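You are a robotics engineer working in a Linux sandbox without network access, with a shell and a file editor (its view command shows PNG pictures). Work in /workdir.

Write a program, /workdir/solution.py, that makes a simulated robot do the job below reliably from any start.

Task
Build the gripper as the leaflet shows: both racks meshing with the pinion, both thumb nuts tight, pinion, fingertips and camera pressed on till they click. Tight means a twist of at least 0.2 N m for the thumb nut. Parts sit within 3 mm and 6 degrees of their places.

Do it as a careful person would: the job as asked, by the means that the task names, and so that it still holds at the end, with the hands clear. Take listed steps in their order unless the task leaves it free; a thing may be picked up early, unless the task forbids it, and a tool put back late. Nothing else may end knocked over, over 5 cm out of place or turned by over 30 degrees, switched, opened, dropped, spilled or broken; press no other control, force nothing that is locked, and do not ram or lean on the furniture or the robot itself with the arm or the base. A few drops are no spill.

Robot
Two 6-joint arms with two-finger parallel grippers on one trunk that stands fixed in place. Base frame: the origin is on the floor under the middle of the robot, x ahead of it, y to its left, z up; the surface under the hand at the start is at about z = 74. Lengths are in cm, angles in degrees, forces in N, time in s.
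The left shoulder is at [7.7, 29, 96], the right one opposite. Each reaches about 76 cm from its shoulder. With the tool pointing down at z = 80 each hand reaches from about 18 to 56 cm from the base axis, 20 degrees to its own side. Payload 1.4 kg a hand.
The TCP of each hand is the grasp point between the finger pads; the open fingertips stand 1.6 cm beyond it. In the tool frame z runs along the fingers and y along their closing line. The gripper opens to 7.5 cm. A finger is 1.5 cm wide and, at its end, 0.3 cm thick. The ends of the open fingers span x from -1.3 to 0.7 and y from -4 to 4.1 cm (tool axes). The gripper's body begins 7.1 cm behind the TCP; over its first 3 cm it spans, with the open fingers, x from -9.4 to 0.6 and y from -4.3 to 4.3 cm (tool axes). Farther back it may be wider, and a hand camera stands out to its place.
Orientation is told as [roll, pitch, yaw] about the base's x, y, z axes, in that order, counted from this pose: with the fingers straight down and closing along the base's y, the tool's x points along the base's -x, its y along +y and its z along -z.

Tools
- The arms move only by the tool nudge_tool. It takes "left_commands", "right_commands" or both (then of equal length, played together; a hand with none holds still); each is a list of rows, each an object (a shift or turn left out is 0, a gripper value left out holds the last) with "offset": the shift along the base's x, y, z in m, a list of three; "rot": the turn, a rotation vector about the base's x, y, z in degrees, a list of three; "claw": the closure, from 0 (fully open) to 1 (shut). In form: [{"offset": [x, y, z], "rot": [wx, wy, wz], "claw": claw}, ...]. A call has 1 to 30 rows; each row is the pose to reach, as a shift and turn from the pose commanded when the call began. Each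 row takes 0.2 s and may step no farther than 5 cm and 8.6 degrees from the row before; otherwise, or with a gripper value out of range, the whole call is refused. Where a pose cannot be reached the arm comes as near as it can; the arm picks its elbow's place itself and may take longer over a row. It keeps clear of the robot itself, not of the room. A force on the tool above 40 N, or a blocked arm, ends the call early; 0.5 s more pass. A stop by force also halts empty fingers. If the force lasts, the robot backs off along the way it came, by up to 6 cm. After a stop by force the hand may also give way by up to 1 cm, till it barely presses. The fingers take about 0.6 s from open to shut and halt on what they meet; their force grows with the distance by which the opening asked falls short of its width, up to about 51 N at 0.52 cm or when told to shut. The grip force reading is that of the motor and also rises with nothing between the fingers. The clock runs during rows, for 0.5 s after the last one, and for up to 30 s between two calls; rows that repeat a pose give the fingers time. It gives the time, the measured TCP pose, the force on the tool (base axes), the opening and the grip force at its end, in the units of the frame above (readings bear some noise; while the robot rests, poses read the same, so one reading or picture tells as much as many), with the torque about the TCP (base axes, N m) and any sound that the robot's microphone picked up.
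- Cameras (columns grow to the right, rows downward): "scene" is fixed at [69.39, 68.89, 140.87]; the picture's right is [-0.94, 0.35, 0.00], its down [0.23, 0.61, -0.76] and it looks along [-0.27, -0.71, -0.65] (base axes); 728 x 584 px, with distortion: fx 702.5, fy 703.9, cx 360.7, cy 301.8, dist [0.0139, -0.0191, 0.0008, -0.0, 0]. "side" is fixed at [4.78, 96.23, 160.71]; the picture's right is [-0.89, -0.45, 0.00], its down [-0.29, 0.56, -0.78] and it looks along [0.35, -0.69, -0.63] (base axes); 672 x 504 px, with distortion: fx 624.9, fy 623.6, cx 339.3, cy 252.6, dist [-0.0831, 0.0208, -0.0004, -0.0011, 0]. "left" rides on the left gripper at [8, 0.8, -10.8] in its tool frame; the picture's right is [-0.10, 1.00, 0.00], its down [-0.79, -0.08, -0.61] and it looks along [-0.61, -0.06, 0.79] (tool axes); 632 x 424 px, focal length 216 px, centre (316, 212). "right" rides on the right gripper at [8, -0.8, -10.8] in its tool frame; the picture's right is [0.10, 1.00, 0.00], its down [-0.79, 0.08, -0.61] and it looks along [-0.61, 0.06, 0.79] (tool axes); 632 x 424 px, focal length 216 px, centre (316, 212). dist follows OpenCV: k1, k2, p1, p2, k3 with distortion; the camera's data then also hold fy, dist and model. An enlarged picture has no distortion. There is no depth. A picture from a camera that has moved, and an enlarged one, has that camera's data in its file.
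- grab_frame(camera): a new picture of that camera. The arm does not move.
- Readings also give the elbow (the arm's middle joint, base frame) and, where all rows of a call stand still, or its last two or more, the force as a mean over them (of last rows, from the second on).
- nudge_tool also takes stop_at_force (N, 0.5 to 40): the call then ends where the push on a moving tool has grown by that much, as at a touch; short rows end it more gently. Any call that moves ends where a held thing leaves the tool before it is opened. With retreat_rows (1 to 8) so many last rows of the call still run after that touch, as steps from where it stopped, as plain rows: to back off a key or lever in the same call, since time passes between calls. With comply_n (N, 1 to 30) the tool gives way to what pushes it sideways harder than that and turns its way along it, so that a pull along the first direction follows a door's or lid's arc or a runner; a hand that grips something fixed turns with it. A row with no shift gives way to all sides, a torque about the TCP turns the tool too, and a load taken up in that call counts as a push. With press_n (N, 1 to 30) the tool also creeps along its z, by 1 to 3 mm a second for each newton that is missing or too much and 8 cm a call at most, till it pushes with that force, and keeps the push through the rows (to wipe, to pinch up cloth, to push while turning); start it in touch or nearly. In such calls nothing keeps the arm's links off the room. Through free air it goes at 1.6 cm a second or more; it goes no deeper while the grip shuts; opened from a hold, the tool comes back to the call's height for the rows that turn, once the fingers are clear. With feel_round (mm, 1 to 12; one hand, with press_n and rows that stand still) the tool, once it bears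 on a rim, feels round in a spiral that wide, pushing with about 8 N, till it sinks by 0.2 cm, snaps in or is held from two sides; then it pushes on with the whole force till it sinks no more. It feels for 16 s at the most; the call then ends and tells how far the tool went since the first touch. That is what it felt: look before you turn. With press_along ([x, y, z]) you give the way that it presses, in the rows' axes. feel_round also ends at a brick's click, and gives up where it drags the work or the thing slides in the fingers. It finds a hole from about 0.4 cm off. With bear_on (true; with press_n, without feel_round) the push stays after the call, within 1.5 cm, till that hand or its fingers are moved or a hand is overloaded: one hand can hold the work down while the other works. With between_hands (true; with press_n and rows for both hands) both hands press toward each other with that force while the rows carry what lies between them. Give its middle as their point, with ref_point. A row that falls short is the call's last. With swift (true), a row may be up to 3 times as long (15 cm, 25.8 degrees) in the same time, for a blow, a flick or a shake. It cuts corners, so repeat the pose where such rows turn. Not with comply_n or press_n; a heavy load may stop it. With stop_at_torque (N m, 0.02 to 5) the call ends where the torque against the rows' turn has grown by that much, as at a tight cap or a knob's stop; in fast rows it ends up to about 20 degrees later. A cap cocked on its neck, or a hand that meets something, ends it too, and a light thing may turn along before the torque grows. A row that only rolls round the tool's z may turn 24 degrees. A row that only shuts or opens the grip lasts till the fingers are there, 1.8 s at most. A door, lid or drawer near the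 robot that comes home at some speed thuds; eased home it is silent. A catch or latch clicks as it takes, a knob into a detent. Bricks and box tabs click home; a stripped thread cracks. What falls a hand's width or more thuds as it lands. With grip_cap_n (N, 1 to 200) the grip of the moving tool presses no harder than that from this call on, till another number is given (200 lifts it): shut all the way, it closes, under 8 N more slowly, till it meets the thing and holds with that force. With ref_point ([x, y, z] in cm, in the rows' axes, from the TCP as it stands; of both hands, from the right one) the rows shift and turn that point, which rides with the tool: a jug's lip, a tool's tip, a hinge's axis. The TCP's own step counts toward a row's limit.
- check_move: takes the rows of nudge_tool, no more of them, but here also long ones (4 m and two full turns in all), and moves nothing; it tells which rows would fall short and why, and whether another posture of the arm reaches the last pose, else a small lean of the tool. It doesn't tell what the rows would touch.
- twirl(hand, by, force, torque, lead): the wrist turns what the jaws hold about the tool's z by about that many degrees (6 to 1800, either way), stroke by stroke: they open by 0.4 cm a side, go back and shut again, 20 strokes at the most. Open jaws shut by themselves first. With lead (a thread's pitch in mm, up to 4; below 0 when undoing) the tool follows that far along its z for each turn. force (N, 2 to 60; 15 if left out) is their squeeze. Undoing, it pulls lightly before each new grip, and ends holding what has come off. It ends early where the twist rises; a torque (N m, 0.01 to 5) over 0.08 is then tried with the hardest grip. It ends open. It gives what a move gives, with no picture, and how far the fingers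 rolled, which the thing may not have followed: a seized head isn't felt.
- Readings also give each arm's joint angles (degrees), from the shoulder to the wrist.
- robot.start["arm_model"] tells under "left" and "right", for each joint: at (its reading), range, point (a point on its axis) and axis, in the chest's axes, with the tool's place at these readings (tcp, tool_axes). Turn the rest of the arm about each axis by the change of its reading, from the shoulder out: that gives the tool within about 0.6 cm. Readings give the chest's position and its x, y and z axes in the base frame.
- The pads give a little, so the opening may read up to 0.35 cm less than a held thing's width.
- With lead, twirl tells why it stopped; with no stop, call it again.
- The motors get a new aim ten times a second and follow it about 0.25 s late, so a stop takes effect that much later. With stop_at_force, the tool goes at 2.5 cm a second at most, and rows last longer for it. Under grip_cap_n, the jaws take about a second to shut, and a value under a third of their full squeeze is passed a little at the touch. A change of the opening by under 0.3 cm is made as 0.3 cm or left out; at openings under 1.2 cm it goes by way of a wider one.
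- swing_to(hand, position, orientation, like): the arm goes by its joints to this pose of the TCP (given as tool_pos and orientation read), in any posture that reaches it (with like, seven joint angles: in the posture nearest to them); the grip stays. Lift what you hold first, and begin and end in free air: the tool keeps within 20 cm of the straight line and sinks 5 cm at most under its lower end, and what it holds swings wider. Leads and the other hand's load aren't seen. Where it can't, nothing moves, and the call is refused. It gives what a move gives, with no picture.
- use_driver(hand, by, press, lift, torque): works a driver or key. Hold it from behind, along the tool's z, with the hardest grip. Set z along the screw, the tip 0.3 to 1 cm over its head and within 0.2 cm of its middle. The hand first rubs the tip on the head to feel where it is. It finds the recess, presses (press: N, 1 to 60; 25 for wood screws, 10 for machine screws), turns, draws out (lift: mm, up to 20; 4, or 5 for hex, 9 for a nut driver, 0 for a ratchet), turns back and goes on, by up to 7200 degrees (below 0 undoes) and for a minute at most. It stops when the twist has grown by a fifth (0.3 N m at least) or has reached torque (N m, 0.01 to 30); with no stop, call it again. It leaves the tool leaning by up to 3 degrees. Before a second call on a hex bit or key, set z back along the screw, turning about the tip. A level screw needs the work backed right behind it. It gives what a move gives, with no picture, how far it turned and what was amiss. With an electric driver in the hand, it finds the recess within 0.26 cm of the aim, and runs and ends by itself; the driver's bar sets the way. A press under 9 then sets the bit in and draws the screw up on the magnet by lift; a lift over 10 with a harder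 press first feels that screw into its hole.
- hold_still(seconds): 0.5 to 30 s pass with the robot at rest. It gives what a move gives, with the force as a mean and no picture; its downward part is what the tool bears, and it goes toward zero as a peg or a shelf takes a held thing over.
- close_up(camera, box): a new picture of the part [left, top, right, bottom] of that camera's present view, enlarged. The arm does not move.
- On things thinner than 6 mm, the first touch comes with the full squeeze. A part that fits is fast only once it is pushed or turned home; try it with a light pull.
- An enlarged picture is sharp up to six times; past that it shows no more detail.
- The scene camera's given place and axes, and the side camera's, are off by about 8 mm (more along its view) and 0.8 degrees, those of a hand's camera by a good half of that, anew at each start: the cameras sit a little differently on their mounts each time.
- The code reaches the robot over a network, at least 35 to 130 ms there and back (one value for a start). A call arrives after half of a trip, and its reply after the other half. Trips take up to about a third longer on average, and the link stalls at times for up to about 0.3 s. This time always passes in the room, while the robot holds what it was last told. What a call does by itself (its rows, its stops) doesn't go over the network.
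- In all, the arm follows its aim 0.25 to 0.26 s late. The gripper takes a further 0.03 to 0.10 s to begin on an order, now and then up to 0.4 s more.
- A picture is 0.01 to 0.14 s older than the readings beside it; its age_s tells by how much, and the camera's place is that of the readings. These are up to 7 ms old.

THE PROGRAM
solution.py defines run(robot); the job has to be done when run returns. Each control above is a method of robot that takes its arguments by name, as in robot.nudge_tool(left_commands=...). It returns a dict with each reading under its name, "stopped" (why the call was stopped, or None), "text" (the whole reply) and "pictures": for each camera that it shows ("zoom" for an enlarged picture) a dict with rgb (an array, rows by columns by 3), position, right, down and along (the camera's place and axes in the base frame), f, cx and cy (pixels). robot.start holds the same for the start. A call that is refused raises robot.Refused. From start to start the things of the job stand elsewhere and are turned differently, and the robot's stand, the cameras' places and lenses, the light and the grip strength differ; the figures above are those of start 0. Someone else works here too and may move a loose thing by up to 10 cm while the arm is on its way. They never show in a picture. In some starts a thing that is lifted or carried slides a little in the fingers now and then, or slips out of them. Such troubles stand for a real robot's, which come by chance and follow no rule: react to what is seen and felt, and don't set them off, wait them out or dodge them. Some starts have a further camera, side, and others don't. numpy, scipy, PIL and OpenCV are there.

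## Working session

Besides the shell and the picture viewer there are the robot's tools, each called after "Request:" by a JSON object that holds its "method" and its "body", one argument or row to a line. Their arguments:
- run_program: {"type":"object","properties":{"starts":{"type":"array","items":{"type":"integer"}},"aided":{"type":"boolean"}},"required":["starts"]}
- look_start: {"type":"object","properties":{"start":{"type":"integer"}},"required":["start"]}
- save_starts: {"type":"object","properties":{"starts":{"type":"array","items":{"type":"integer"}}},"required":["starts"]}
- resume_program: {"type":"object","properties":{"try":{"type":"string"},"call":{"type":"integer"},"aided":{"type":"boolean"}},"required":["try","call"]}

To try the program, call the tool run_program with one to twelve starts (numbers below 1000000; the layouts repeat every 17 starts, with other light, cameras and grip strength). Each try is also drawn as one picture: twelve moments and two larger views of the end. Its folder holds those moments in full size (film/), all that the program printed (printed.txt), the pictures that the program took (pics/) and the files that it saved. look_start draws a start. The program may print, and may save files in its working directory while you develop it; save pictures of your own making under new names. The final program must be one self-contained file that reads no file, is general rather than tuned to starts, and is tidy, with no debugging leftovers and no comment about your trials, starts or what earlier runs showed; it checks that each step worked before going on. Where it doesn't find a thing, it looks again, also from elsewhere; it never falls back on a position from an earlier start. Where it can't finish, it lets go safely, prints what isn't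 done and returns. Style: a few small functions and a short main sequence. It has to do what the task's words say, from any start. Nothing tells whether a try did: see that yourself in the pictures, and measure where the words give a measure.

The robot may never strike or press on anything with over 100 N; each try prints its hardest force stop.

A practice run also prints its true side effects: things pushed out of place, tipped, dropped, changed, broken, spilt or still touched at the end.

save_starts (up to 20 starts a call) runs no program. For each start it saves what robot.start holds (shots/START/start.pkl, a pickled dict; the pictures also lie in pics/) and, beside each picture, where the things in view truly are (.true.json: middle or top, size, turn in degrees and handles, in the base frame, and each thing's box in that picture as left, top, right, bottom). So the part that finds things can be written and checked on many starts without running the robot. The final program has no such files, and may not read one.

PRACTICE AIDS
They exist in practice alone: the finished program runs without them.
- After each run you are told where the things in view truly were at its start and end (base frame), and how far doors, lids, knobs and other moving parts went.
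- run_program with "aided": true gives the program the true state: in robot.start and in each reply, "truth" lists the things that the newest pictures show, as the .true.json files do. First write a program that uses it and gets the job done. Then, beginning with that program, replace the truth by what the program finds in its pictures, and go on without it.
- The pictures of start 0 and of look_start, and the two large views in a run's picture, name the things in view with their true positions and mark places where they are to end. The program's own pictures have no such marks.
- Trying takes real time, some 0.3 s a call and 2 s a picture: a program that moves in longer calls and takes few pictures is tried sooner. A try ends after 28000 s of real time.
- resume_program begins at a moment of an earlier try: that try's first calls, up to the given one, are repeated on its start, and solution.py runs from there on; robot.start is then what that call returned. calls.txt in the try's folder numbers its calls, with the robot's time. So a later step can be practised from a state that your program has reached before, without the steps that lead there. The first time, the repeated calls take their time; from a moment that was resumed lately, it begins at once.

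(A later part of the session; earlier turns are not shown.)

```bash
cd /workdir && sed -n 1,420p solution.py
```

```text
"""Builds the gripper of the leaflet from the parts that lie on the table.

The hand cameras fit edge models of the parts, first to find them, then to line the held part up
with its seat. Lengths are in cm and angles in radians; poses are 4 x 4 matrices.
"""
from collections import Counter
from contextlib import suppress
from functools import cache
from itertools import islice, product

import cv2
import numpy as np
from scipy.optimize import least_squares
from scipy.spatial import ConvexHull
from scipy.spatial.distance import cdist
from scipy.spatial.transform import Rotation

X, Y, Z = np.eye(3)
DEG = np.pi / 180
TABLE = 74.0


class Trouble(Exception):
    """A step did not work out."""


# ---------------------------------------------------------------- poses

def unit(v):
    return v / (np.linalg.norm(v, axis=-1, keepdims=True) + 1e-12)


def pose(at=(0, 0, 0), turn=(0, 0, 0)):
    """The pose with this position and rotation vector (or rotation matrix)."""
    turn = np.asarray(turn, float)
    T = np.eye(4)
    T[:3, :3] = turn if turn.ndim == 2 else cv2.Rodrigues(turn)[0]
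    T[:3, 3] = at
    return T


def spin(degrees, axis=Z):
    return pose(turn=degrees * DEG * axis)


def inv(T):
    return pose(-T[:3, :3].T @ T[:3, 3], T[:3, :3].T)


def apply(T, points):
    return points @ T[:3, :3].T + T[:3, 3]


def rotvec(R):
    return Rotation.from_matrix(R[:3, :3]).as_rotvec()


def change(A, B):
    """Shift and turn from pose A to pose B, in A's axes."""
    D = inv(A) @ B
    return np.r_[D[:3, 3], rotvec(D)]


def error(A, B):
    """Shift and turn from pose A to pose B, in the base axes."""
    return np.r_[B[:3, 3] - A[:3, 3], rotvec(B[:3, :3] @ A[:3, :3].T)]


def raised(T, height):
    return pose(height * Z) @ T


def level(T):
    """The pose turned by the least angle that brings its steepest axis upright."""
    k = np.abs(T[2, :3]).argmax()
    axis = T[:3, k] * np.sign(T[2, k])
    return pose(T[:3, 3], spin(np.arccos(min(axis[2], 1)) / DEG, unit(np.cross(axis, Z)))[:3, :3] @ T[:3, :3])


def turned(axis, angle, v):
    """Vectors v turned about one axis, each by its own angle."""
    c, s = np.cos(angle)[..., None], np.sin(angle)[..., None]
    return v * c + np.cross(axis, v) * s + axis * (v @ axis)[..., None] * (1 - c)


def angle_about(axis, a, b):
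    return np.arctan2(np.cross(a, b) @ axis, (a * b).sum(-1) - (a @ axis) * (b @ axis))


# ---------------------------------------------------------------- shapes of the parts

def rect(x0, x1, y0, y1):
    return np.array([[x0, y0], [x1, y0], [x1, y1], [x0, y1]], float)


def ring(r, n, x=0, y=0):
    a = np.arange(n) * 2 * np.pi / n
    return np.c_[x + r * np.cos(a), y + r * np.sin(a)]


class Shape:
    """A thing as convex solids and as points along its edges.

    A row of `points` holds the centre of the edge's rounding, the edge's direction, the normals of
    its two faces, the rounding's radius, and whether the edge shows only as an outline.
    """

    def __init__(self, step=0.08):
        self.step, self.points, self.solids, self.planes = step, np.zeros((0, 14)), [], []

    def edge(self, a, b, n1, n2, round_=0, outline=False):
        a, b, n1, n2 = (np.array(v, float) for v in (a, b, n1, n2))
        length = np.linalg.norm(b - a)
        spare = 0 if outline else min(round_ + 0.03, length / 4)
        n = max(1, round((length - 2 * spare) / self.step))
        along = spare + (length - 2 * spare) * (np.arange(n)[:, None] + 0.5) / n
        centres = a + unit(b - a) * along - round_ * (n1 + n2) / (1 + n1 @ n2)
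        rest = np.tile(np.r_[unit(b - a), n1, n2, round_, outline], (n, 1))
        self.points = np.vstack([self.points, np.c_[centres, rest]])
        return self

    def rim(self, corners, z, up=1, side=1, round_=0, closed=True):
        """A level polygon of edges; `up` -1 on an underside, `side` -1 round a hole, 0 to count only with that face in view."""
        for a, b in zip(corners if closed else corners[:-1], np.roll(corners, -1, 0)):
            self.edge([*a, z], [*b, z], up * Z, side * unit(np.cross([*(b - a), 0], Z)), round_)
        return self

    def circle(self, r, z, x=0, y=0, up=1, side=1, round_=0):
        n = max(16, round(2 * np.pi * r / self.step))
        out, top = np.c_[ring(1, n), np.zeros(n)], np.tile(up * Z, (n, 1))
        centres = [x, y, z] + out * r - round_ * (top + side * out)
        rows = np.c_[centres, np.cross(Z, out), top, side * out, np.full(n, round_), np.zeros(n)]
        self.points = np.vstack([self.points, rows])
        return self

    def uprights(self, corners, z0, z1, round_=0, outline=False):
        normals = unit(np.cross(np.c_[np.roll(corners, -1, 0) - corners, np.zeros(len(corners))], Z))
        for p, n1, n2 in zip(corners, np.roll(normals, 1, 0), normals):
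            self.edge([*p, z0], [*p, z1], n1, n2, round_, outline)
        return self

    def prism(self, corners, z0, z1):
        return self.hull([[*p, z] for z in (z0, z1) for p in corners])

    def box(self, x0, x1, y0, y1, z0, z1, round_=0, foot=False):
        corners = rect(x0, x1, y0, y1)
        self.rim(corners, z1, round_=round_).uprights(corners, z0, z1, round_)
        cut = 0.6 * round_ * (round_ > 0.07)
        self.hull([[x - dx * np.sign(x - corners[:, 0].mean()), y - dy * np.sign(y - corners[:, 1].mean()), z]
                   for x, y in corners for dx, dy, z in ((0, cut, z0), (cut, 0, z0), (0, cut, z1 - cut), (cut, 0, z1 - cut), (cut, cut, z1))])
        return self.rim(corners, z0, -1, round_=round_) if foot else self

    def rod(self, r, z0, z1, x=0):
        return self.uprights(rect(x - r, x + r, -r, r), z0, z1, r, True).prism(ring(r, 12, x), z0, z1)

    def hull(self, vertices):
        self.solids.append(np.array(vertices, float))
        self.planes.append(np.unique(ConvexHull(vertices).equations.round(5), axis=0))
        self.vertices = np.vstack(self.solids)
        self.middle = (self.vertices.min(0) + self.vertices.max(0)) / 2
        self.radius = np.linalg.norm(self.vertices - self.middle, axis=1).max()
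        return self

    def cloud(self):
        """Points about a centimetre apart that fill the boxes round the solids."""
        return np.vstack([list(product(*(np.linspace(a, b, int(b - a) + 2) for a, b in zip(solid.min(0), solid.max(0)))))
                          for solid in self.solids])

    def distance(self, points):
        """Roughly how far outside the shape these points lie."""
        return np.min([(points @ planes[:, :3].T + planes[:, 3]).max(-1) for planes in self.planes], 0)


def body_shape():
    s = Shape(0.12).box(-6.6, 6.6, -2.9, 2.9, 0, 3.14)
    s.rim(rect(-1.06, 3.06, -1.05, 1.05), 3.14, side=-1).rim(rect(-3.65, 4.42, -2.41, -1.34), 3.14, side=-1)
    s.rim(np.array([[3.65, 2.41], [-4.42, 2.41], [-4.42, 1.34], [3.2, 1.34]]), 3.14, side=-1, closed=False)
    for x in (-5.2, 5.2):
        s.rod(0.295, 3.14, 7.4, x).circle(0.2, 7.5, x)
    return s.box(-1.39, 1.39, -4.8, -2.8, 0, 1.72).box(-0.59, 0.59, -4.2, -3.66, 1.72, 2.82, 0.03)


def servo_shape():
    s = Shape().box(-1, 3, -1, 1, 0, 3.75, 0.06, True).box(-1.7, 3.7, -0.9, 0.9, 2.8, 3.05, 0.03, True)
    for x, y in product((-1.4, 3.41), (-0.5, 0.5)):
        s.circle(0.205, 3.05, x, y)
    return s.rod(0.66, 3.75, 3.9).circle(0.66, 3.9).rod(0.29, 3.9, 4.33).circle(0.22, 4.4)


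def pinion_shape():
    s = Shape(0.06)
    for k, side in product(range(16), (1, -1)):
        flank = np.array([[1.02, -0.158 * side, 0], [1.35, -0.054 * side, 0]])[::side]
        flank = apply(spin(22.5 * k), flank)[:, :2]
        s.rim(flank, 1.0, closed=False).rim(flank, 0, -1, 0, closed=False)
    return s.prism(ring(1.35, 16), 0, 1.0).rod(0.38, 1.0, 1.7).circle(0.285, 1.79).circle(0.38, 0, up=-1, side=0)


def bearing_shape():
    s = Shape(0.06).rod(1.1, 0.04, 0.64).circle(1.1, 0.64).circle(1.1, 0.04, up=-1)
    return s.circle(0.922, 0.68).circle(0.568, 0.68)


def rack_shape():
    s = Shape().box(-3.2, 3.2, -0.486, 0.486, 0, 2.69, 0.04, True)
    s.box(1.22, 2.36, -0.405, 0.405, 2.6, 4.81, 0.06)
    for x, side in product(-3.007 + 0.4712 * np.arange(11), (1, -1)):
        s.rim(np.array([[x + 0.16 * side, 0.486], [x + 0.042 * side, 0.83]])[::side], 2.69, closed=False)
    return s.prism(rect(-3.15, 1.85, 0.4, 0.8), 1.83, 2.69)


def spacer_shape():
    s = Shape(0.05).rod(0.7, 0, 2.3).circle(0.7, 2.3, round_=0.03).circle(0.7, 0, up=-1, round_=0.03)
    return s.circle(0.33, 2.24, side=-1).circle(0.33, 0.06, up=-1, side=-1)


def cover_shape():
    s = Shape(0.12).box(-6.6, 6.6, -2.9, 2.9, 0, 0.65, foot=True)
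    for z, up, side in ((0.65, 1, -1), (0, -1, 0)):
        s.circle(1.18, z, up=up, side=side)
        for k in (1, -1):
            s.circle(0.36, z, k * 5.2, 0, up, side).rim(k * rect(-3.85, -0.55, 1.37, 2.35), z, up, side)
    return s


def nut_shape():
    s = Shape(0.06).rod(1.25, 0.5, 1.2).circle(1.25, 1.2).circle(1.25, 0.5, up=-1)
    s.circle(1.15, 1.3, side=0).circle(0.32, 1.3, side=-1).circle(1.15, 0.4, up=-1, side=0)
    s.circle(0.785, 0, up=-1).circle(0.415, 0, up=-1, side=0).circle(0.32, 0.1, up=-1, side=-1)
    return s.rod(0.785, 0, 0.4).prism(ring(0.8, 12), 0.4, 1.3)


def finger_shape():
    s = Shape().box(-0.95, 0.95, -0.75, 2.76, 0, 1.6, 0.02, True)
    s.rim(rect(-0.635, 0.635, -0.435, 0.435), 1.6, side=-1).rim(rect(-0.635, 0.635, -0.435, 0.435), 0, -1, 0)
    return s.box(-0.645, 0.645, 0.99, 2.76, 1.5, 3.97, 0.06).box(-0.4, 0.4, 1.085, 2.66, 3.9, 6.0, 0.06)


def tip_shape():
    sleeve = rect(-0.745, 0.745, -1.145, 1.145)
    s = Shape(0.05).rim(sleeve, 0, -1).uprights(sleeve, 0, 2.05).prism(sleeve, 0, 2.05)
    s.rim(sleeve[:2], 2.04, closed=False).rim(sleeve[2:], 2.04, closed=False).rim(rect(-0.43, 0.43, -0.83, 0.83), 0, -1, -1)
    return s.box(-0.745, 0.745, -1.145, 1.145, 2.11, 2.5, 0.17)


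def camera_shape():
    sleeve = rect(-1.105, 1.105, -0.8, 0.8)
    s = Shape(0.06).rim(sleeve, 0, -1).uprights(sleeve, 0, 1.15).prism(sleeve, 0, 1.15)
    s.rim(rect(-0.63, 0.63, -0.33, 0.33), 0, -1, -1).box(-1.1, 1.1, -0.795, 0.795, 1.15, 2.6, 0.08)
    return s.rod(0.585, 2.6, 3.17).circle(0.585, 3.21, round_=0.04)


def jaws_shape(gap):
    """The robot's two fingers in the tool frame."""
    s = Shape(0.1)
    for k in (1, -1):
        def line(xs, thickness=(0, 0, 0)):
            return [np.array([x, k * (gap / 2 + t), z]) for x, t, z in zip(xs, thickness, (1.53, -1.19, -4.3))]
        front, back = line((0.61, 0.66, 0.66)), line((-0.59, -2.57, -4.33))
        outer = line((0.66, 0.64, 0.64), (0.26, 0.76, 2.03))
        for i in (0, 1):
            s.edge(*back[i:i + 2], -k * Y, [-0.8, 0, 0.6]).edge(*front[i:i + 2], -k * Y, X, outline=True)
            s.edge(*outer[i:i + 2], X, unit(np.array([-0.1, k, 0.4])))
            s.hull(front[i:i + 2] + outer[i:i + 2] + back[i:i + 2] + [back[i] + k * 0.25 * Y, back[i + 1] + k * 0.5 * Y])
        s.edge(front[0], back[0], -k * Y, Z).edge(front[0], outer[0], X, Z)
        s.prism(rect(-9.4, 0.7, *sorted((k * gap / 2, k * (gap / 2 + 2.6)))), -7.1, -4.3)
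    return s.prism(rect(-9.4, 1.0, -6, 6), -10, -6.4)


SHAPES = dict(body=body_shape(), servo=servo_shape(), pinion=pinion_shape(), bearing=bearing_shape(),
              rack=rack_shape(), spacer=spacer_shape(), cover=cover_shape(), nut=nut_shape(),
              finger=finger_shape(), tip=tip_shape(), camera=camera_shape())
STANDS = dict(bearing=(1.2, Shape().rod(1.7, -1.2, -0.75).rod(0.6, -0.75, 0).rod(0.35, 0, 0.5)),
              cover=(1.4, Shape().box(-5.4, 5.4, -3.6, 3.6, -1.4, -0.9).box(-4, -2.8, -3.5, 3.5, -0.9, 0)
                     .box(2.8, 4, -3.5, 3.5, -0.9, 0)))


# ---------------------------------------------------------------- fitting shapes to pictures

class Picture:
    """A camera's picture, with the camera's pose in the base frame."""

    def __init__(self, data, camera=None):
        self.rgb = data["rgb"]
        self.f, self.centre = data["f"], np.array([data["cx"], data["cy"]]) - 0.5
        self.size = np.array(self.rgb.shape[1::-1])
        axes = Rotation.from_matrix(np.array([data["right"], data["down"], data["along"]]).T)
        self.camera = pose(data["position"], axes.as_matrix()) if camera is None else camera
        self.smooth = cv2.GaussianBlur(self.rgb.astype(np.float32), (0, 0), 0.8)
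        self.blockers, self.maps = [], {}

    def pixels(self, points):
        local = apply(inv(self.camera), points)
        return local[..., :2] / np.maximum(local[..., 2:], 0.1) * self.f + self.centre

    def on_plane(self, uv, z):
        """Where the rays through these pixels meet the level plane at height z."""
        uv = np.asarray(uv, float)
        rays = np.concatenate([(uv - self.centre) / self.f, np.ones_like(uv[..., :1])], -1) @ self.camera[:3, :3].T
        return self.camera[:3, 3] + rays * (z - self.camera[2, 3]) / np.minimum(rays[..., 2:], -1e-3)

    def hides(self, points, blockers):
        """Which points lie behind one of the (shape, pose, margin) blockers."""
        hidden = np.zeros(len(points), bool)
        for shape, T, margin in blockers:
            start = apply(inv(T), points)
            ray = apply(inv(T), self.camera[:3, 3]) - start
            for planes in shape.planes:
                rate = planes[:, :3] @ ray.T
                t = (margin - planes[:, 3:] - planes[:, :3] @ start.T) / np.where(rate == 0, 1e-9, rate)
                hidden |= np.where(rate < 0, t, 0).max(0) < np.where(rate >= 0, t, 1).min(0)
        return hidden

    def edges(self, shape, T, blockers=(), every=1):
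        """The shape's edge points that are in sight: in the base frame, as pixels, and their normals there."""
        E = shape.points[::every]
        centre, along, n1, n2 = E[:, :3], E[:, 3:6], E[:, 6:9], E[:, 9:12]
        view = unit(apply(inv(T), self.camera[:3, 3]) - centre)
        front1, front2 = (n1 * view).sum(1) > 0, (n2 * view).sum(1) > 0
        grazing = unit(np.cross(along, view))
        grazing *= np.sign((grazing * (n1 + n2)).sum(1))[:, None]
        points = apply(T, centre + E[:, 12:13] * np.where((front1 ^ front2)[:, None], grazing, unit(n1 + n2)))
        uv = self.pixels(points)
        seen = ((front1 ^ front2) | (front1 & front2 & (E[:, 13] == 0))) & ((uv > 3) & (uv < self.size - 4)).all(1)
        seen[seen] = ~self.hides(points[seen], [(shape, T, -0.025), *self.blockers, *blockers])
        points, uv = points[seen], uv[seen]
        d = unit(self.pixels(points + 0.01 * along[seen] @ T[:3, :3].T) - uv)
        return points, uv, np.c_[d[:, 1], -d[:, 0]]

    def steps(self, uv, normals, reach):
        """How far along each normal the likeliest colour step lies, and how much it counts."""
        s = np.arange(-int(reach) - 3, int(reach) + 4.0)
        grid = uv[:, None] + s[:, None] * normals[:, None]
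        across = np.c_[-normals[:, 1], normals[:, 0]][:, None]
        profile = sum(cv2.remap(self.smooth, (grid + k * across).astype(np.float32), None, cv2.INTER_LINEAR,
                                borderMode=cv2.BORDER_REPLICATE) for k in (-1.5, 0, 1.5)) / 3
        slope = np.linalg.norm(profile[:, 2:] - profile[:, :-2], axis=2) / 2
        slope *= np.sqrt(130 / (profile[:, 1:-1].mean((1, 2))[:, None] + 30))
        s, a, b, c = s[2:-2], slope[:, :-2], slope[:, 1:-1], slope[:, 2:]
        merit = np.where((b >= a) & (b > c) & (b > 1.5), b / (b + 6), 0) * np.exp(-0.5 * (s / (0.6 * reach)) ** 2)
        best = np.arange(len(uv)), merit.argmax(1)
        a, b, c = a[best], b[best], c[best]
        fraction = np.clip(0.5 * (a - c) / np.minimum(a - 2 * b + c, -1e-6), -0.5, 0.5)
        return s[best[1]] + fraction, np.where(merit[best] > 0, b / (b + 6), 0)

    def group_edges(self, shapes, T, blockers, every):
        """Like `edges`, for a rigid group of (shape, pose in the group)."""
        placed = [(shape, T @ at, 0.02) for shape, at in shapes]
        found = [self.edges(shape, at, [*blockers, *placed[:i], *placed[i + 1:]], every) for i, (shape, at, _) in enumerate(placed)]
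        return (np.vstack(column) for column in zip(*found))

    def misfit(self, shapes, T, blockers, reach):
        """A row for each edge point of the group: how far off it shows, its weight, and how the pose moves it."""
        points, uv, normals = self.group_edges(shapes, T, blockers, 1 + (reach > 6))
        if not len(points):
            return np.zeros((0, 8))
        local = apply(inv(self.camera), points)
        g = normals * self.f / local[:, 2:]
        g = np.c_[g, -(g * local[:, :2]).sum(1) / local[:, 2]] @ self.camera[:3, :3].T @ T[:3, :3]
        return np.column_stack([*self.steps(uv, normals, reach), g, np.cross(apply(inv(T), points), g)])

    def evidence(self, shape, T, blockers):
        """The length of the shape's edges that the picture bears out, less that of the others."""
        points, uv, normals = self.edges(shape, T, blockers)
        if len(points) < 12:
            return 0.0
        offset, weight = self.steps(uv, normals, 2)
        reach = 2.5 * shape.step
        crowd = (1 - cdist(uv, uv) * apply(inv(self.camera), points)[:, 2] / self.f / reach).clip(0).sum(1)
        return float(((weight * (np.abs(offset) < 1.3) - 0.25) / crowd).sum() * reach)

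    def edge_maps(self, scale):
        """How strongly the shrunken picture shows an edge, for each of twelve directions."""
        if scale not in self.maps:
            small = cv2.resize(self.smooth, None, fx=1 / scale, fy=1 / scale, interpolation=cv2.INTER_AREA)
            small = cv2.GaussianBlur(small, (0, 0), 0.6)
            gain = np.sqrt(130 / (small.mean(2, keepdims=True) + 30))
            gx, gy = (cv2.Sobel(small, -1, k, 1 - k, scale=1 / 8) * gain for k in (1, 0))
            maps = []
            for c, s in ring(1, 24)[:12]:
                g = np.linalg.norm(gx * c + gy * s, axis=2) - 1.5 * np.linalg.norm(gy * c - gx * s, axis=2)
                maps.append(cv2.GaussianBlur((g.clip(0) / (g.clip(0) + 6)).astype(np.float32), (0, 0), 0.8))
            self.maps[scale] = np.array(maps)
        return self.maps[scale]

    def slide(self, shapes, T, reach, blockers=(), level_=False):
        """Shifts the group across the view (or along the table) by up to `reach` to where its edges match best."""
        points, uv, normals = self.group_edges(shapes, T, blockers, 2)
        if len(points) < 8:
            return T, 0.0
        depth = apply(inv(self.camera), points)[:, 2].mean()
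        scale = int(np.clip(np.ptp(uv, axis=0).max() / 45, 2, 6))
        r = int(reach * self.f / depth / scale) + 1
        maps = np.pad(self.edge_maps(scale), ((0, 0), (r + 1, r + 1), (r + 1, r + 1)))
        k = np.round(np.arctan2(normals[:, 1], normals[:, 0]) * 12 / np.pi).astype(int) % 12
        u, v = np.round((uv + 0.5) / scale + 0.5).astype(int).T
        match = np.lib.stride_tricks.sliding_window_view(maps, (2 * r + 1, 2 * r + 1), (1, 2))[k, v, u].mean(0)
        moved = (np.array(np.unravel_index(match.argmax(), match.shape))[::-1] - r) * scale
        middle = points.mean(0)
        if level_:
            shift = self.on_plane(self.pixels(middle) + moved, middle[2]) - middle
        else:
            shift = self.camera[:3, :2] @ moved * depth / self.f
        return pose(shift) @ T, float(match.max())

    def silhouette(self, placed, scale=1):
        """Which pixels of the shrunken picture these (shape, pose, ...) cover."""
        mask = np.zeros(self.size[::-1] // scale, np.uint8)
        for shape, T, *_ in placed:
            for solid in shape.solids:
                corners = (self.pixels(apply(T, solid)) + 0.5) / scale - 0.5
                cv2.fillConvexPoly(mask, cv2.convexHull((corners.clip(-5000, 5000) * 8).astype(np.int32)), 1, shift=3)
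        return mask

    def hues(self):
        """How much green there is against red and against blue."""
        logs = np.log(cv2.GaussianBlur(self.smooth, (0, 0), 0.5 + self.f / 1000) + 4)
        return logs[..., 1] - logs[..., 0], logs[..., 1] - logs[..., 2]

    def mat(self):
```

```bash
cd /workdir && sed -n 420,880p solution.py
```

```text
    def mat(self):
        """Which pixels show the green mat."""
        if "mat" not in self.maps:
            against_red, against_blue = self.hues()
            green = self.maps["mat"] = (against_red > 0.13) & (against_blue > 0.04)
            if green.mean() > 0.02:
                bright = self.smooth[..., 1] > 0.22 * np.median(self.smooth[green, 1])
                green &= bright & (against_red > 0.42 * np.median(against_red[green]))
        return self.maps["mat"].astype(np.uint8)

    def on_grid(self, mask, points):
        """The mask's values where these points show in it; 0 outside the picture."""
        return cv2.remap(mask.astype(np.float32), self.pixels(points).clip(-9, 9999).astype(np.float32), None, cv2.INTER_LINEAR)

    def standing(self, blockers):
        """The shrunken picture as 1 where something stands out from the mat, -1 on the mat, and 0 on the blockers."""
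        scale = 4 if self.f > 400 else 2
        off_mat = cv2.resize(1 - 2 * self.mat().astype(np.float32), self.size // scale, interpolation=cv2.INTER_AREA)
        return off_mat * (1 - self.silhouette([*self.blockers, *blockers], scale))

    def cut_out(self, shapes, T, standing, reach):
        """Shifts the shapes along the table by up to `reach`, to where they cover best what stands out from it."""
        scale = self.size[0] // standing.shape[1]
        mask = self.silhouette([(shape, T) for shape in shapes], scale)
        band = cv2.dilate(mask, np.ones((7, 7), np.uint8)) - mask
        x, y, w, h = cv2.boundingRect(band)
        if mask.sum() < 10 or band.sum() < 10:
            return T, 0.0
        middle = apply(T, shapes[0].middle)
        r = int(reach * self.f / apply(inv(self.camera), middle)[2] / scale) + 1
        pattern = (mask / mask.sum() - band / band.sum())[y:y + h, x:x + w].astype(np.float32)
        match = cv2.matchTemplate(np.pad(standing, r)[y:y + h + 2 * r, x:x + w + 2 * r], pattern, cv2.TM_CCORR)
        _, best, _, at = cv2.minMaxLoc(match)
        return pose(self.on_plane(self.pixels(middle) + scale * (np.array(at) - r), middle[2]) - middle) @ T, best / 2


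def fit(pictures, shapes, T, spread, reach=12, blockers=(), prior=None, axes=None):
    """Refines the pose T of a group whose edges show within `reach` pixels; gives it with a score from 0 to 1.

    `spread` tells how far it may shift and turn from the prior, along the group's or the given axes.
    """
    prior = T if prior is None else prior
    frame = np.kron(np.eye(2), np.eye(3) if axes is None else axes[:3, :3].T @ T[:3, :3])
    stiffness = frame.T @ np.diag(1 / np.square(spread)) @ frame
    for reach in [r for r in (24, 16, 12, 8, 5, 3, 2, 2) if r <= reach]:
        rows = np.vstack([picture.misfit(shapes, T, blockers, reach) for picture in pictures])
        if len(rows) < 12:
            return T, 0.0
        offset, weight, J, x = rows[:, 0], rows[:, 1], rows[:, 2:], np.zeros(6)
        for width in (reach, 0.6 * reach, 0.4 * reach):
            w = weight / (1 + ((offset - J @ x) / width) ** 2) ** 2 / (1 + 0.3 * reach) ** 2
            x = np.linalg.solve(J.T @ (J * w[:, None]) + stiffness, J.T @ (w * offset) + stiffness @ change(T, prior))
        T = T @ pose(x[:3], x[3:])
    return T, float(np.mean(weight * (np.abs(offset - J @ x) < 1.3)))


def alone(name):
    return [(SHAPES[name], np.eye(4))]


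# ---------------------------------------------------------------- the arms

JOINTS = [0, 1, 3, 4, 5, 6]
DOWN = spin(180, Y)
FRICTION = np.array([0.3, 1.2, 0.7, 0.6, 0.72, 0.65]) * DEG
LEAST_STEP = np.array([0.25, 0.65, 0.35, 0.45, 0.22, 0.3]) * DEG
KICK, KICK_YIELD = np.array([0.5, 2.8, 1.2, 1.05, 0.7, 0.7]) * DEG, np.array([0.35, 0.5, 0.35, 0.4, 0.33, 0.33])
STIFFNESS = np.array([80, 80, 80, 40, 10, 10]) * 100.0
LOWEST = np.array([-90, -90, 25, -90, 15, -180]) * DEG
OPEN = 7.5


def tool_pose(at, yaw=0, lean=0):
    """Fingers down at this point; the hand then leans toward its camera's side by `lean` degrees."""
    return pose(at) @ spin(yaw) @ spin(-lean, Y) @ DOWN


@cache
def hand_points(gap):
    """Points on the hand, its camera and its wrist in the tool frame, and the room that each needs."""
    points = []
    for z in (1.55, 1.0, 0.4, -0.3, -1.2, -2.2, -3.2, -4.3, -5.6, -7.1):
        back = np.interp(z, (-5.6, -4.3, -1.2, 1.55), (-9.4, -4.33, -2.57, -0.6))
        thick = np.interp(z, (-5.6, -4.3, -1.2, 1.55), (2.6, 2.0, 0.76, 0.28))
        for x, k in product(np.linspace(back, 0.66, int((0.66 - back) / (0.75 - 0.1 * z)) + 2), (1, -1)):
            points += [(x, k * (gap / 2 + t), z) for t in (0, thick)]
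    points += product(np.linspace(-9.4, 0.6, 8), np.linspace(-4.6, 4.6, 7), (-7.1, -10))
    points += [(-4.4 + x, y, z) for z in range(-9, -25, -2) for x, y in ring(3.1 if z > -16 else 4.8, 12)]
    down, along = np.array([-0.79, 0, -0.61]), np.array([-0.61, 0, 0.79])
    points += [[8, y, -10.8] + a * down + b * along for y, a, b in product((-2.8, -1, 1, 2.8), (-1.2, 0.5, 2.2), (0, -3.4))]
    points += [(x, 0, -12) for x in range(1, 8)]
    points = np.array(points)
    return points, np.clip(0.07 * (1.55 - points[:, 2]), 0, 0.6)


def off_board(points):
    """How far these points are from the board that carries the arms."""
    outside = np.stack([points[..., 0] - 14.3, np.abs(points[..., 2] - 82.5) - 2.5])
    return np.linalg.norm(outside.clip(0), axis=0) + outside.max(0).clip(max=0)


def kept_off(T, gap):
    """The tool pose, shifted as little as keeps the robot from stopping the hand at its own board."""
    for _ in range(4):
        points = apply(T, hand_points(gap)[0])
        nearest = points[off_board(points).argmin()]
        if off_board(nearest) > 2.35:
            break
        T = pose((2.4 - off_board(nearest)) * unit(off_board(nearest + 0.01 * np.eye(3)) - off_board(nearest))) @ T
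    return T


class Arm:
    """One arm with its hand and camera. Joint angles are the motors' readings; poses are true ones."""

    def __init__(self, robot, side):
        self.robot, self.side = robot, side
        model, chest = robot.start["arm_model"][side], np.round(robot.start["chest position"], 1)
        self.home, self.limits = np.radians(model["at"])[JOINTS], np.radians(model["range"])[JOINTS]
        self.pivots, self.axes = np.array(model["point"])[JOINTS] + chest, unit(np.array(model["axis"])[JOINTS])
        self.home_tool = pose(model["tcp"] + chest, Rotation.from_matrix(np.array(model["tool_axes"]).T).as_matrix())
        self.bias, self.sounds, self.held, self.adrift = np.zeros(6), "", None, False
        self.read(robot.start)
        self.lens = Picture(robot.start["pictures"][side])
        self.mount = inv(self.chain(self.q)[0]) @ self.lens.camera
        self.aim, self.opening = self.chain(self.q)[0], OPEN

    def chain(self, q):
        """The tool's pose, its Jacobian and the joints' places for these angles of the links."""
        T, axes, pivots = np.eye(4), [], []
        for axis, pivot, angle in zip(self.axes, self.pivots, q - self.home):
            axes.append(T[:3, :3] @ axis)
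            pivots.append(apply(T, pivot))
            R = cv2.Rodrigues(axis * angle)[0]
            T = T @ pose(pivot - R @ pivot, R)
        T = T @ self.home_tool
        return T, np.c_[np.cross(axes, T[:3, 3] - pivots), axes].T, np.array(pivots)

    def tool(self, q=None):
        return self.chain((self.q if q is None else q) + self.bias)[0]

    def jacobian(self, q=None):
        return self.chain((self.q if q is None else q) + self.bias)[1]

    def angles(self, T):
        """Joint angles for a stack of tool poses, in closed form; nan where the arm is too short."""
        (a0, n, _, _, a4, a5), (p0, p1, p2, p3, p4, p5) = self.axes, self.pivots
        wrist0 = p4 + a4 * ((p5 - p4) @ a4)
        R = T[..., :3, :3] @ self.home_tool[:3, :3].T
        wrist = R @ (wrist0 - self.home_tool[:3, 3]) + T[..., :3, 3]
        d0 = angle_about(a0, wrist0 - p0, wrist - p0)
        roll_axis = turned(a0, -d0, R @ a5)
        yaw_axis = unit(np.cross(n, roll_axis)) * np.sign(np.cross(n, a5) @ a4)
        pitch = angle_about(n, a4, yaw_axis)
        d4 = angle_about(a4, a5, turned(n, -pitch, roll_axis))
        d5 = -angle_about(a5, a4, (turned(a0, d0, yaw_axis)[..., None, :] @ R)[..., 0, :])
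        reach = p0 + turned(a0, -d0, wrist - p0) - turned(n, pitch, wrist0 - p3) - p1
        upper, fore = p2 - p1, p3 - p2
        cosine = ((reach ** 2).sum(-1) - upper @ upper - fore @ fore) / 2 / np.sqrt((upper @ upper) * (fore @ fore))
        d2 = np.arccos(np.where(np.abs(cosine) < 1, cosine, np.nan)) - angle_about(n, upper, fore)
        d1 = angle_about(n, upper + turned(n, d2, fore), reach)
        q = self.home + np.stack([d0, d1, d2, pitch - d1 - d2, d4, d5], -1) - self.bias
        return (q + np.pi) % (2 * np.pi) - np.pi

    def room(self, q):
        """The least angle that the joints have left before their ends, in degrees."""
        low = np.maximum(self.limits[:, 0], LOWEST)
        return np.nan_to_num(np.minimum(q - low, self.limits[:, 1] - q).min(-1) / DEG, nan=-99)

    def solve(self, T):
        q = self.angles(T)
        if self.room(q) < -3:
            raise Trouble(f"the {self.side} arm cannot reach")
        F, J, _ = self.chain(q + self.bias)
        return (q + np.linalg.solve(J, error(F, T))).clip(*(self.limits + [0.3 * DEG, -0.3 * DEG]).T)

    def lifted(self, q, height):
        """A posture near q with the tool at least this high, as far as the arm's length allows."""
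        goal, weights = self.tool(q), np.array([1, 1, 3, 6, 6, 6])
        if goal[2, 3] > height - 0.1:
            return q
        goal[2, 3] = height
        for _ in range(6):
            T, J, _ = self.chain(q + self.bias)
            q = q + np.linalg.lstsq(np.vstack([J * weights[:, None], 6 * np.eye(6)]),
                                    np.r_[error(T, goal) * weights, np.zeros(6)], rcond=None)[0]
            q = q.clip(np.maximum(self.limits[:, 0] + DEG, LOWEST), self.limits[:, 1] - DEG)
        return q

    def above(self, T, height):
        """The pose this high over T, or as near to that as the arm's length allows."""
        return self.tool(self.lifted(self.solve(T), T[2, 3] + height))

    def lookout(self, T, point):
        """How far outward the tool has to go from T for its camera to see the point past the robot's board."""
        ray = (T @ self.mount)[:3, 3] - point
        share = np.clip((85 - point[2]) / max(ray[2], 1), 0.1, 1)
        return max(17.8 - point[0] - share * ray[0], 0) / share

    def read(self, reply):
        """Takes the readings over; the tool's pose makes the coarsely given joint angles finer."""
        q = np.radians(reply[self.side + "_joint angles"])[JOINTS]
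        turn = Rotation.from_euler("xyz", reply[self.side + "_orientation"], degrees=True).as_matrix()
        self.reading = pose(reply[self.side + "_tool_pos"], turn) @ DOWN
        F, J, _ = self.chain(q)
        weights = np.array([0.1, 0.1, 0.1, 1, 1, 1])
        self.q = q + np.linalg.lstsq(np.vstack([J * weights[:, None], np.eye(6)]),
                                     np.r_[error(F, self.reading) * weights, np.zeros(6)], rcond=None)[0]
        self.gap, self.reply = reply[self.side + "_finger_gap"], reply
        self.sounds += str(reply.get("heard", ""))

    def rows(self, path, pace=1.0):
        """The motors' aims along a path of joint angles, with as many in between as the step limits ask."""
        aims, last = [], self.aim
        for q in path:
            step = error(last, kept_off(self.chain(q)[0], max(self.gap, self.opening)))
            n = int(max(np.linalg.norm(step[:3]) / 4.5, np.linalg.norm(step[3:]) / (8 * DEG)) / pace) + 1
            aims += [pose(last[:3, 3] + step[:3] * k / n, pose(turn=step[3:] * k / n)[:3, :3] @ last[:3, :3])
                     for k in range(1, n + 1)]
            last = aims[-1]
        return aims

    def commands(self, aims):
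        steps = [error(self.aim, aim) for aim in aims]
        return {self.side + "_commands": [dict(offset=(s[:3] / 100).tolist(), rot=(s[3:] / DEG).tolist(),
                                               claw=float(np.clip(1 - self.opening / OPEN, 0, 1))) for s in steps]}

    def play(self, path, pace=1.0, **options):
        aims = self.rows(path, pace)
        for k in range(0, len(aims), 30):
            reply = self.robot.nudge_tool(**self.commands(aims[k:k + 30]), **options)
            self.aim = aims[k:k + 30][-1]
            self.read(reply)
            if reply["stopped"] or "out of reach" in reply["text"]:
                self.anchor(1.5 * ("robot's body" in reply["text"]))
                raise Trouble(f"the {self.side} arm was stopped: {reply['stopped'] or 'out of reach'}")

    def rest(self):
        """Takes the strain off the joints."""
        self.play([self.q])

    def swing(self, aim, q):
        """Lets the robot find its own way to this aim of the motors, in a posture like q."""
        angles = Rotation.from_matrix((aim @ DOWN)[:3, :3]).as_euler("xyz", degrees=True)
        try:
            self.read(self.robot.swing_to(hand=self.side, position=aim[:3, 3].tolist(), orientation=angles.tolist(),
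                                          like=np.insert(q / DEG, 2, 0).tolist()))
            self.aim, self.adrift = aim, False
        except self.robot.Refused:
            self.aim, self.adrift = self.reading, True

    def anchor(self, outward=0.0):
        """Makes the motors' aim known again, in free air, this much farther from the robot's body."""
        self.swing(kept_off(pose(outward * X) @ self.reading, self.gap), self.q)

    def open_to(self, gap):
        self.opening = min(gap, OPEN)
        self.play([self.q] * 2)

    def follow(self, path, pace=1.0, **options):
        """Goes along a path of joint angles, leading each joint by the lag that its friction causes."""
        path = np.array([self.q, *path])
        moves = np.diff(path, axis=0)
        total = np.abs(moves).sum(0)
        lead = FRICTION * np.clip(moves / (np.abs(moves).max(0) * 0.15 + 1e-9), -1, 1) * np.clip(total / (0.3 * DEG), 0, 1)
        self.play([path[0] + lead[0], *(path[1:] + lead), path[-1] + lead[-1], path[-1]], pace, **options)

    def round_about(self, start, point, degrees, step, sink=0.0):
        """The joints' path that turns the hand from pose `start` about the upright line through a point."""
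        return [self.solve(pose(point - sink * s * Z) @ spin(degrees * s) @ pose(-point) @ start)
                for s in np.linspace(0, 1, int(abs(degrees) / step) + 2)]

    def line(self, T, step=1.5):
        """Moves the tool straight to T."""
        start = self.tool()
        way = error(start, T)
        n = int(max(np.linalg.norm(way[:3]) / step, np.linalg.norm(way[3:]) / (6 * DEG))) + 1
        self.follow([self.solve(pose(start[:3, 3] + way[:3] * k / n, pose(turn=way[3:] * k / n)[:3, :3] @ start[:3, :3]))
                     for k in range(1, n + 1)])

    def rise(self, height):
        """Lifts the tool straight up, as far as the arm's length allows."""
        self.follow([self.lifted(self.q, self.tool()[2, 3] + up) for up in np.linspace(0, height, int(height / 1.2) + 2)[1:]])

    def settle(self, T, tolerance=(0.15, 0.15, 0.12)):
        """Works off what friction has left of the way to T, with the outer joints alone as it gets less."""
        lead = FRICTION
        for _ in range(5):
            miss = error(self.tool(), T)
            if np.all(np.abs(miss[:3]) < tolerance) and np.linalg.norm(miss[3:]) < 1.5 * DEG:
                return
            weights = np.array([1, 1, 1, 8, 8, 8])
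            J, free = self.jacobian() * weights[:, None], np.ones(6, bool)
            while free.any():
                step = np.zeros(6)
                step[free] = np.linalg.lstsq(J[:, free], miss * weights, rcond=None)[0]
                share = np.where(free, np.abs(step) / LEAST_STEP, 9)
                if share.min() > 0.75:
                    break
                free[share.argmin()] = False
            start, step = self.q, np.sign(step) * np.maximum(np.abs(step), LEAST_STEP) * free
            self.play([start + step + np.sign(step) * lead] * 3 + [start + step])
            lead = lead * np.where((self.q - start) * step < 0.25 * step ** 2, 1.25, 1)

    def pulse(self, step):
        """Turns joints by less than their friction lets them follow, with one short kick."""
        kick = np.sign(step) * (KICK + np.abs(step) / KICK_YIELD)
        self.play([self.q + np.where(np.abs(step) > 0.03 * DEG, kick, 0), self.q + step])

    def miss(self, part, target, lever):
        """The joints' step that brings the held part to the target, by the shoulder (joint 1) and the wrist.

        Also gives how far beside it and how tilted the part would end by the shoulder's share alone;
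        its turn about the upright counts with this lever.
        """
        at = self.tool() @ part
        J = self.jacobian()
        J[:3] += np.cross(J[3:].T, at[:3, 3] - self.tool()[:3, 3]).T
        rows, joints = ([0, 1, 2, 5], [1, 3, 4, 5]) if lever else ([0, 1, 2], [1, 3, 4])
        step, way = np.zeros(6), error(at, target)
        if not lever:
            way[3:] = np.cross(at[:3, 2], target[:3, 2])
        step[joints] = np.linalg.solve(J[np.ix_(rows, joints)], way[rows])
        way -= J[:, 1] * step[1]
        return step, max(np.hypot(*way[:2]), abs(way[5]) * lever), np.hypot(*way[3:5])

    def trim(self, part, target, lever):
        """Sets the wrist so that the shoulder alone will bring the held part to the target."""
        for tries in range(10):
            step, beside, _ = self.miss(part, target, lever)
            if beside < 0.03 + 0.004 * tries:
                break
            step[1] = 0
            self.pulse(step.clip(-0.8 * DEG, 0.8 * DEG))

    def dip(self, depth):
        """Lowers the tool (or raises it) with the shoulder alone, so that the other joints stay stuck."""
        start, step = self.q, np.eye(6)[1] * -depth / self.jacobian()[2, 1]
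        for lead in np.outer((1.15, 1.55, 1.95, 2.35), np.sign(step) * FRICTION):
            self.play([self.q + lead + step * s for s in (0, 0.4, 0.7, 1, 1)] + [self.q + step])
            if depth > 0 or (self.q - start)[1] / step[1] > 0.45:
                return

    def load(self, q, point, force, moving=(0, 1, 0.5, 0, 0, 0)):
        """By how much the motors have to lead the joints to put this force on a point, if these joints are to move."""
        T, J, _ = self.chain(q + self.bias)
        lead = (J[:3].T + np.cross(J[3:].T, point - T[:3, 3])) @ force / STIFFNESS
        return lead + FRICTION * np.clip(3 * lead / FRICTION, -1, 1) * moving

    def press(self, point, force, shove):
        """Shoves a point of the hand sideways with one force, and then presses it down with the other."""
        aside, down = self.load(self.q, point, shove, (0, 0, 0, 1, 1, 0)), self.load(self.q, point, -force * Z)
        with suppress(Trouble):
            self.play([self.q + aside * s for s in (0.4, 0.7, 1, 1) if shove.any()]
                      + [self.q + aside + down * s for s in (0.2, 0.4, 0.6, 0.8, 1, 1, 1)])
            self.rest()

    def look(self, points=None, margin=0.5):
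        """A picture of the hand camera: the whole view, or enlarged round these points."""
        self.lens.camera = self.tool() @ self.mount
        if points is None:
            data = self.robot.grab_frame(camera=self.side)["pictures"][self.side]
        else:
            uv, size = self.lens.pixels(points), self.lens.size
            depth = max(apply(inv(self.lens.camera), points)[:, 2].mean(), 5)
            half = size / 2 * np.clip(((np.ptp(uv, axis=0) + 2 * margin * self.lens.f / depth) / size).max(), 1 / 6, 0.99)
            middle = ((uv.min(0) + uv.max(0)) / 2).clip(half, size - half)
            box = np.r_[middle - half, middle + half].round().astype(int).tolist()
            data = self.robot.close_up(camera=self.side, box=box)["pictures"]["zoom"]
        picture = Picture(data, self.lens.camera)
        picture.blockers = [(jaws_shape(self.gap), self.tool(), 0.04)]
        return picture

    def find_mount(self):
        """Finds from its view of the open fingers how the camera sits on the hand."""
        picture = self.look(apply(self.tool(), np.array([[0, -5.5, 1.5], [0, 5.5, 1.5], [0, -5.5, -3.5], [0, 5.5, -3.5]])), 1)
        picture.blockers, jaws = [], [(jaws_shape(self.gap), np.eye(4))]
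        starts = [picture.slide(jaws, pose(depth * picture.camera[:3, 2]) @ self.tool(), 1.3)[0] for depth in np.linspace(-2, 2, 9)]
        T, score = max((fit([picture], jaws, start, [0.5] * 3 + [0.007] * 3, 16, prior=self.tool()) for start in starts),
                       key=lambda found: found[1])
        if score < 0.6:
            raise Trouble(f"the {self.side} hand's camera does not make out the fingers")
        self.mount = inv(T) @ picture.camera


# ---------------------------------------------------------------- what stands on the table

CELL = 0.5
GRID = np.stack(np.meshgrid(np.arange(0, 100, CELL), np.arange(-80, 80, CELL), [TABLE], indexing="ij"), -1)[:, :, 0]
POSTS = np.array([[-7, 0, 12], [6, 30, 8], [6, -30, 8]])  # the robot's mast and its arms' bases: x, y and radius


def leeway(arm, q, points):
    """How far these points of the hand keep from where the robot, going by its motors, would stop the arm."""
    points = apply(arm.chain(q)[0], points)
    return min(off_board(points).min() - 2.1, (cdist(points[:, :2], POSTS[:, :2]) - POSTS[:, 2]).min())


def bulk(arm, q):
    """Points that stand for the hand and the arm, each with how thick it is there."""
    T, _, joints = arm.chain(q + arm.bias)
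    hand, limbs = apply(T, hand_points(arm.gap)[0][::4]), np.linspace(joints[1:3], joints[2:4], 7).reshape(-1, 3)
    return np.vstack([hand, limbs]), np.r_[np.full(len(hand), 0.5), np.full(len(limbs), 4.5)]


def apart(one, other):
    return (cdist(one[0], other[0]) - one[1][:, None] - other[1]).min()


class Thing:
    """A part or a part's stand with its pose; a held part has its pose in the tool frame, and the width that is held."""

    def __init__(self, name, T, shape=None, width=None):
        self.name, self.T, self.shape, self.width = name, T, shape or SHAPES[name], width

    @property
    def middle(self):
        return apply(self.T, self.shape.middle)

    @property
    def top(self):
        return apply(self.T, self.shape.vertices)[:, 2].max()


class Table:
    """The loose parts, the body with the parts built in so far, and whatever else is in the way."""

    def __init__(self, arms):
        self.arms, self.loose, self.stands, self.tours = arms, [], [], 0
        self.lost, self.trying, self.shunned = None, None, []  # a lost part's last place; (arm, tool pose) tried and failed
        self.body, self.built, self.helper = None, [("body", np.eye(4))], None
        self.free_twists = [0.12]  # what the wrist reads while a nut turns freely
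        self.mat, self.heights = np.ones(GRID.shape[:2], np.uint8), np.zeros(GRID.shape[:2])

    def things(self, but=None):
        built = [Thing(name, self.body @ at) for name, at in self.built] if self.body is not None else []
        return [thing for thing in self.loose + self.stands + built if thing is not but]

    def add(self, thing):
        thing.T = raised(thing.T, max(TABLE - apply(thing.T, thing.shape.vertices)[:, 2].min(), 0))
        self.loose.append(thing)
        if thing.name in STANDS and thing.T[2, 2] > 0.9 and thing.T[2, 3] > TABLE + 0.7:
            self.stands = [stand for stand in self.stands if stand.name != thing.name]
            self.stands.append(Thing(thing.name, thing.T, STANDS[thing.name][1]))

    def blockers(self, point, but=None):
        """The things that may hide something near the point."""
        return [(thing.shape, thing.T, 0.1) for thing in self.things(but)
                if np.linalg.norm(thing.middle - point) < 16 and thing not in self.stands]

    def assembly(self):
        return [(SHAPES[name], at) for name, at in self.built]

    def seat(self):
        """Where the next part of the leaflet goes, in the base frame."""
        name, parent, at = STEPS[len(self.built) - 1]
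        if name == "rack":
            at = at @ pose(PITCH_RADIUS * rotvec(self.built[2][1])[2] * X)
        return self.body @ self.built[parent][1] @ at

    def mate(self):
```

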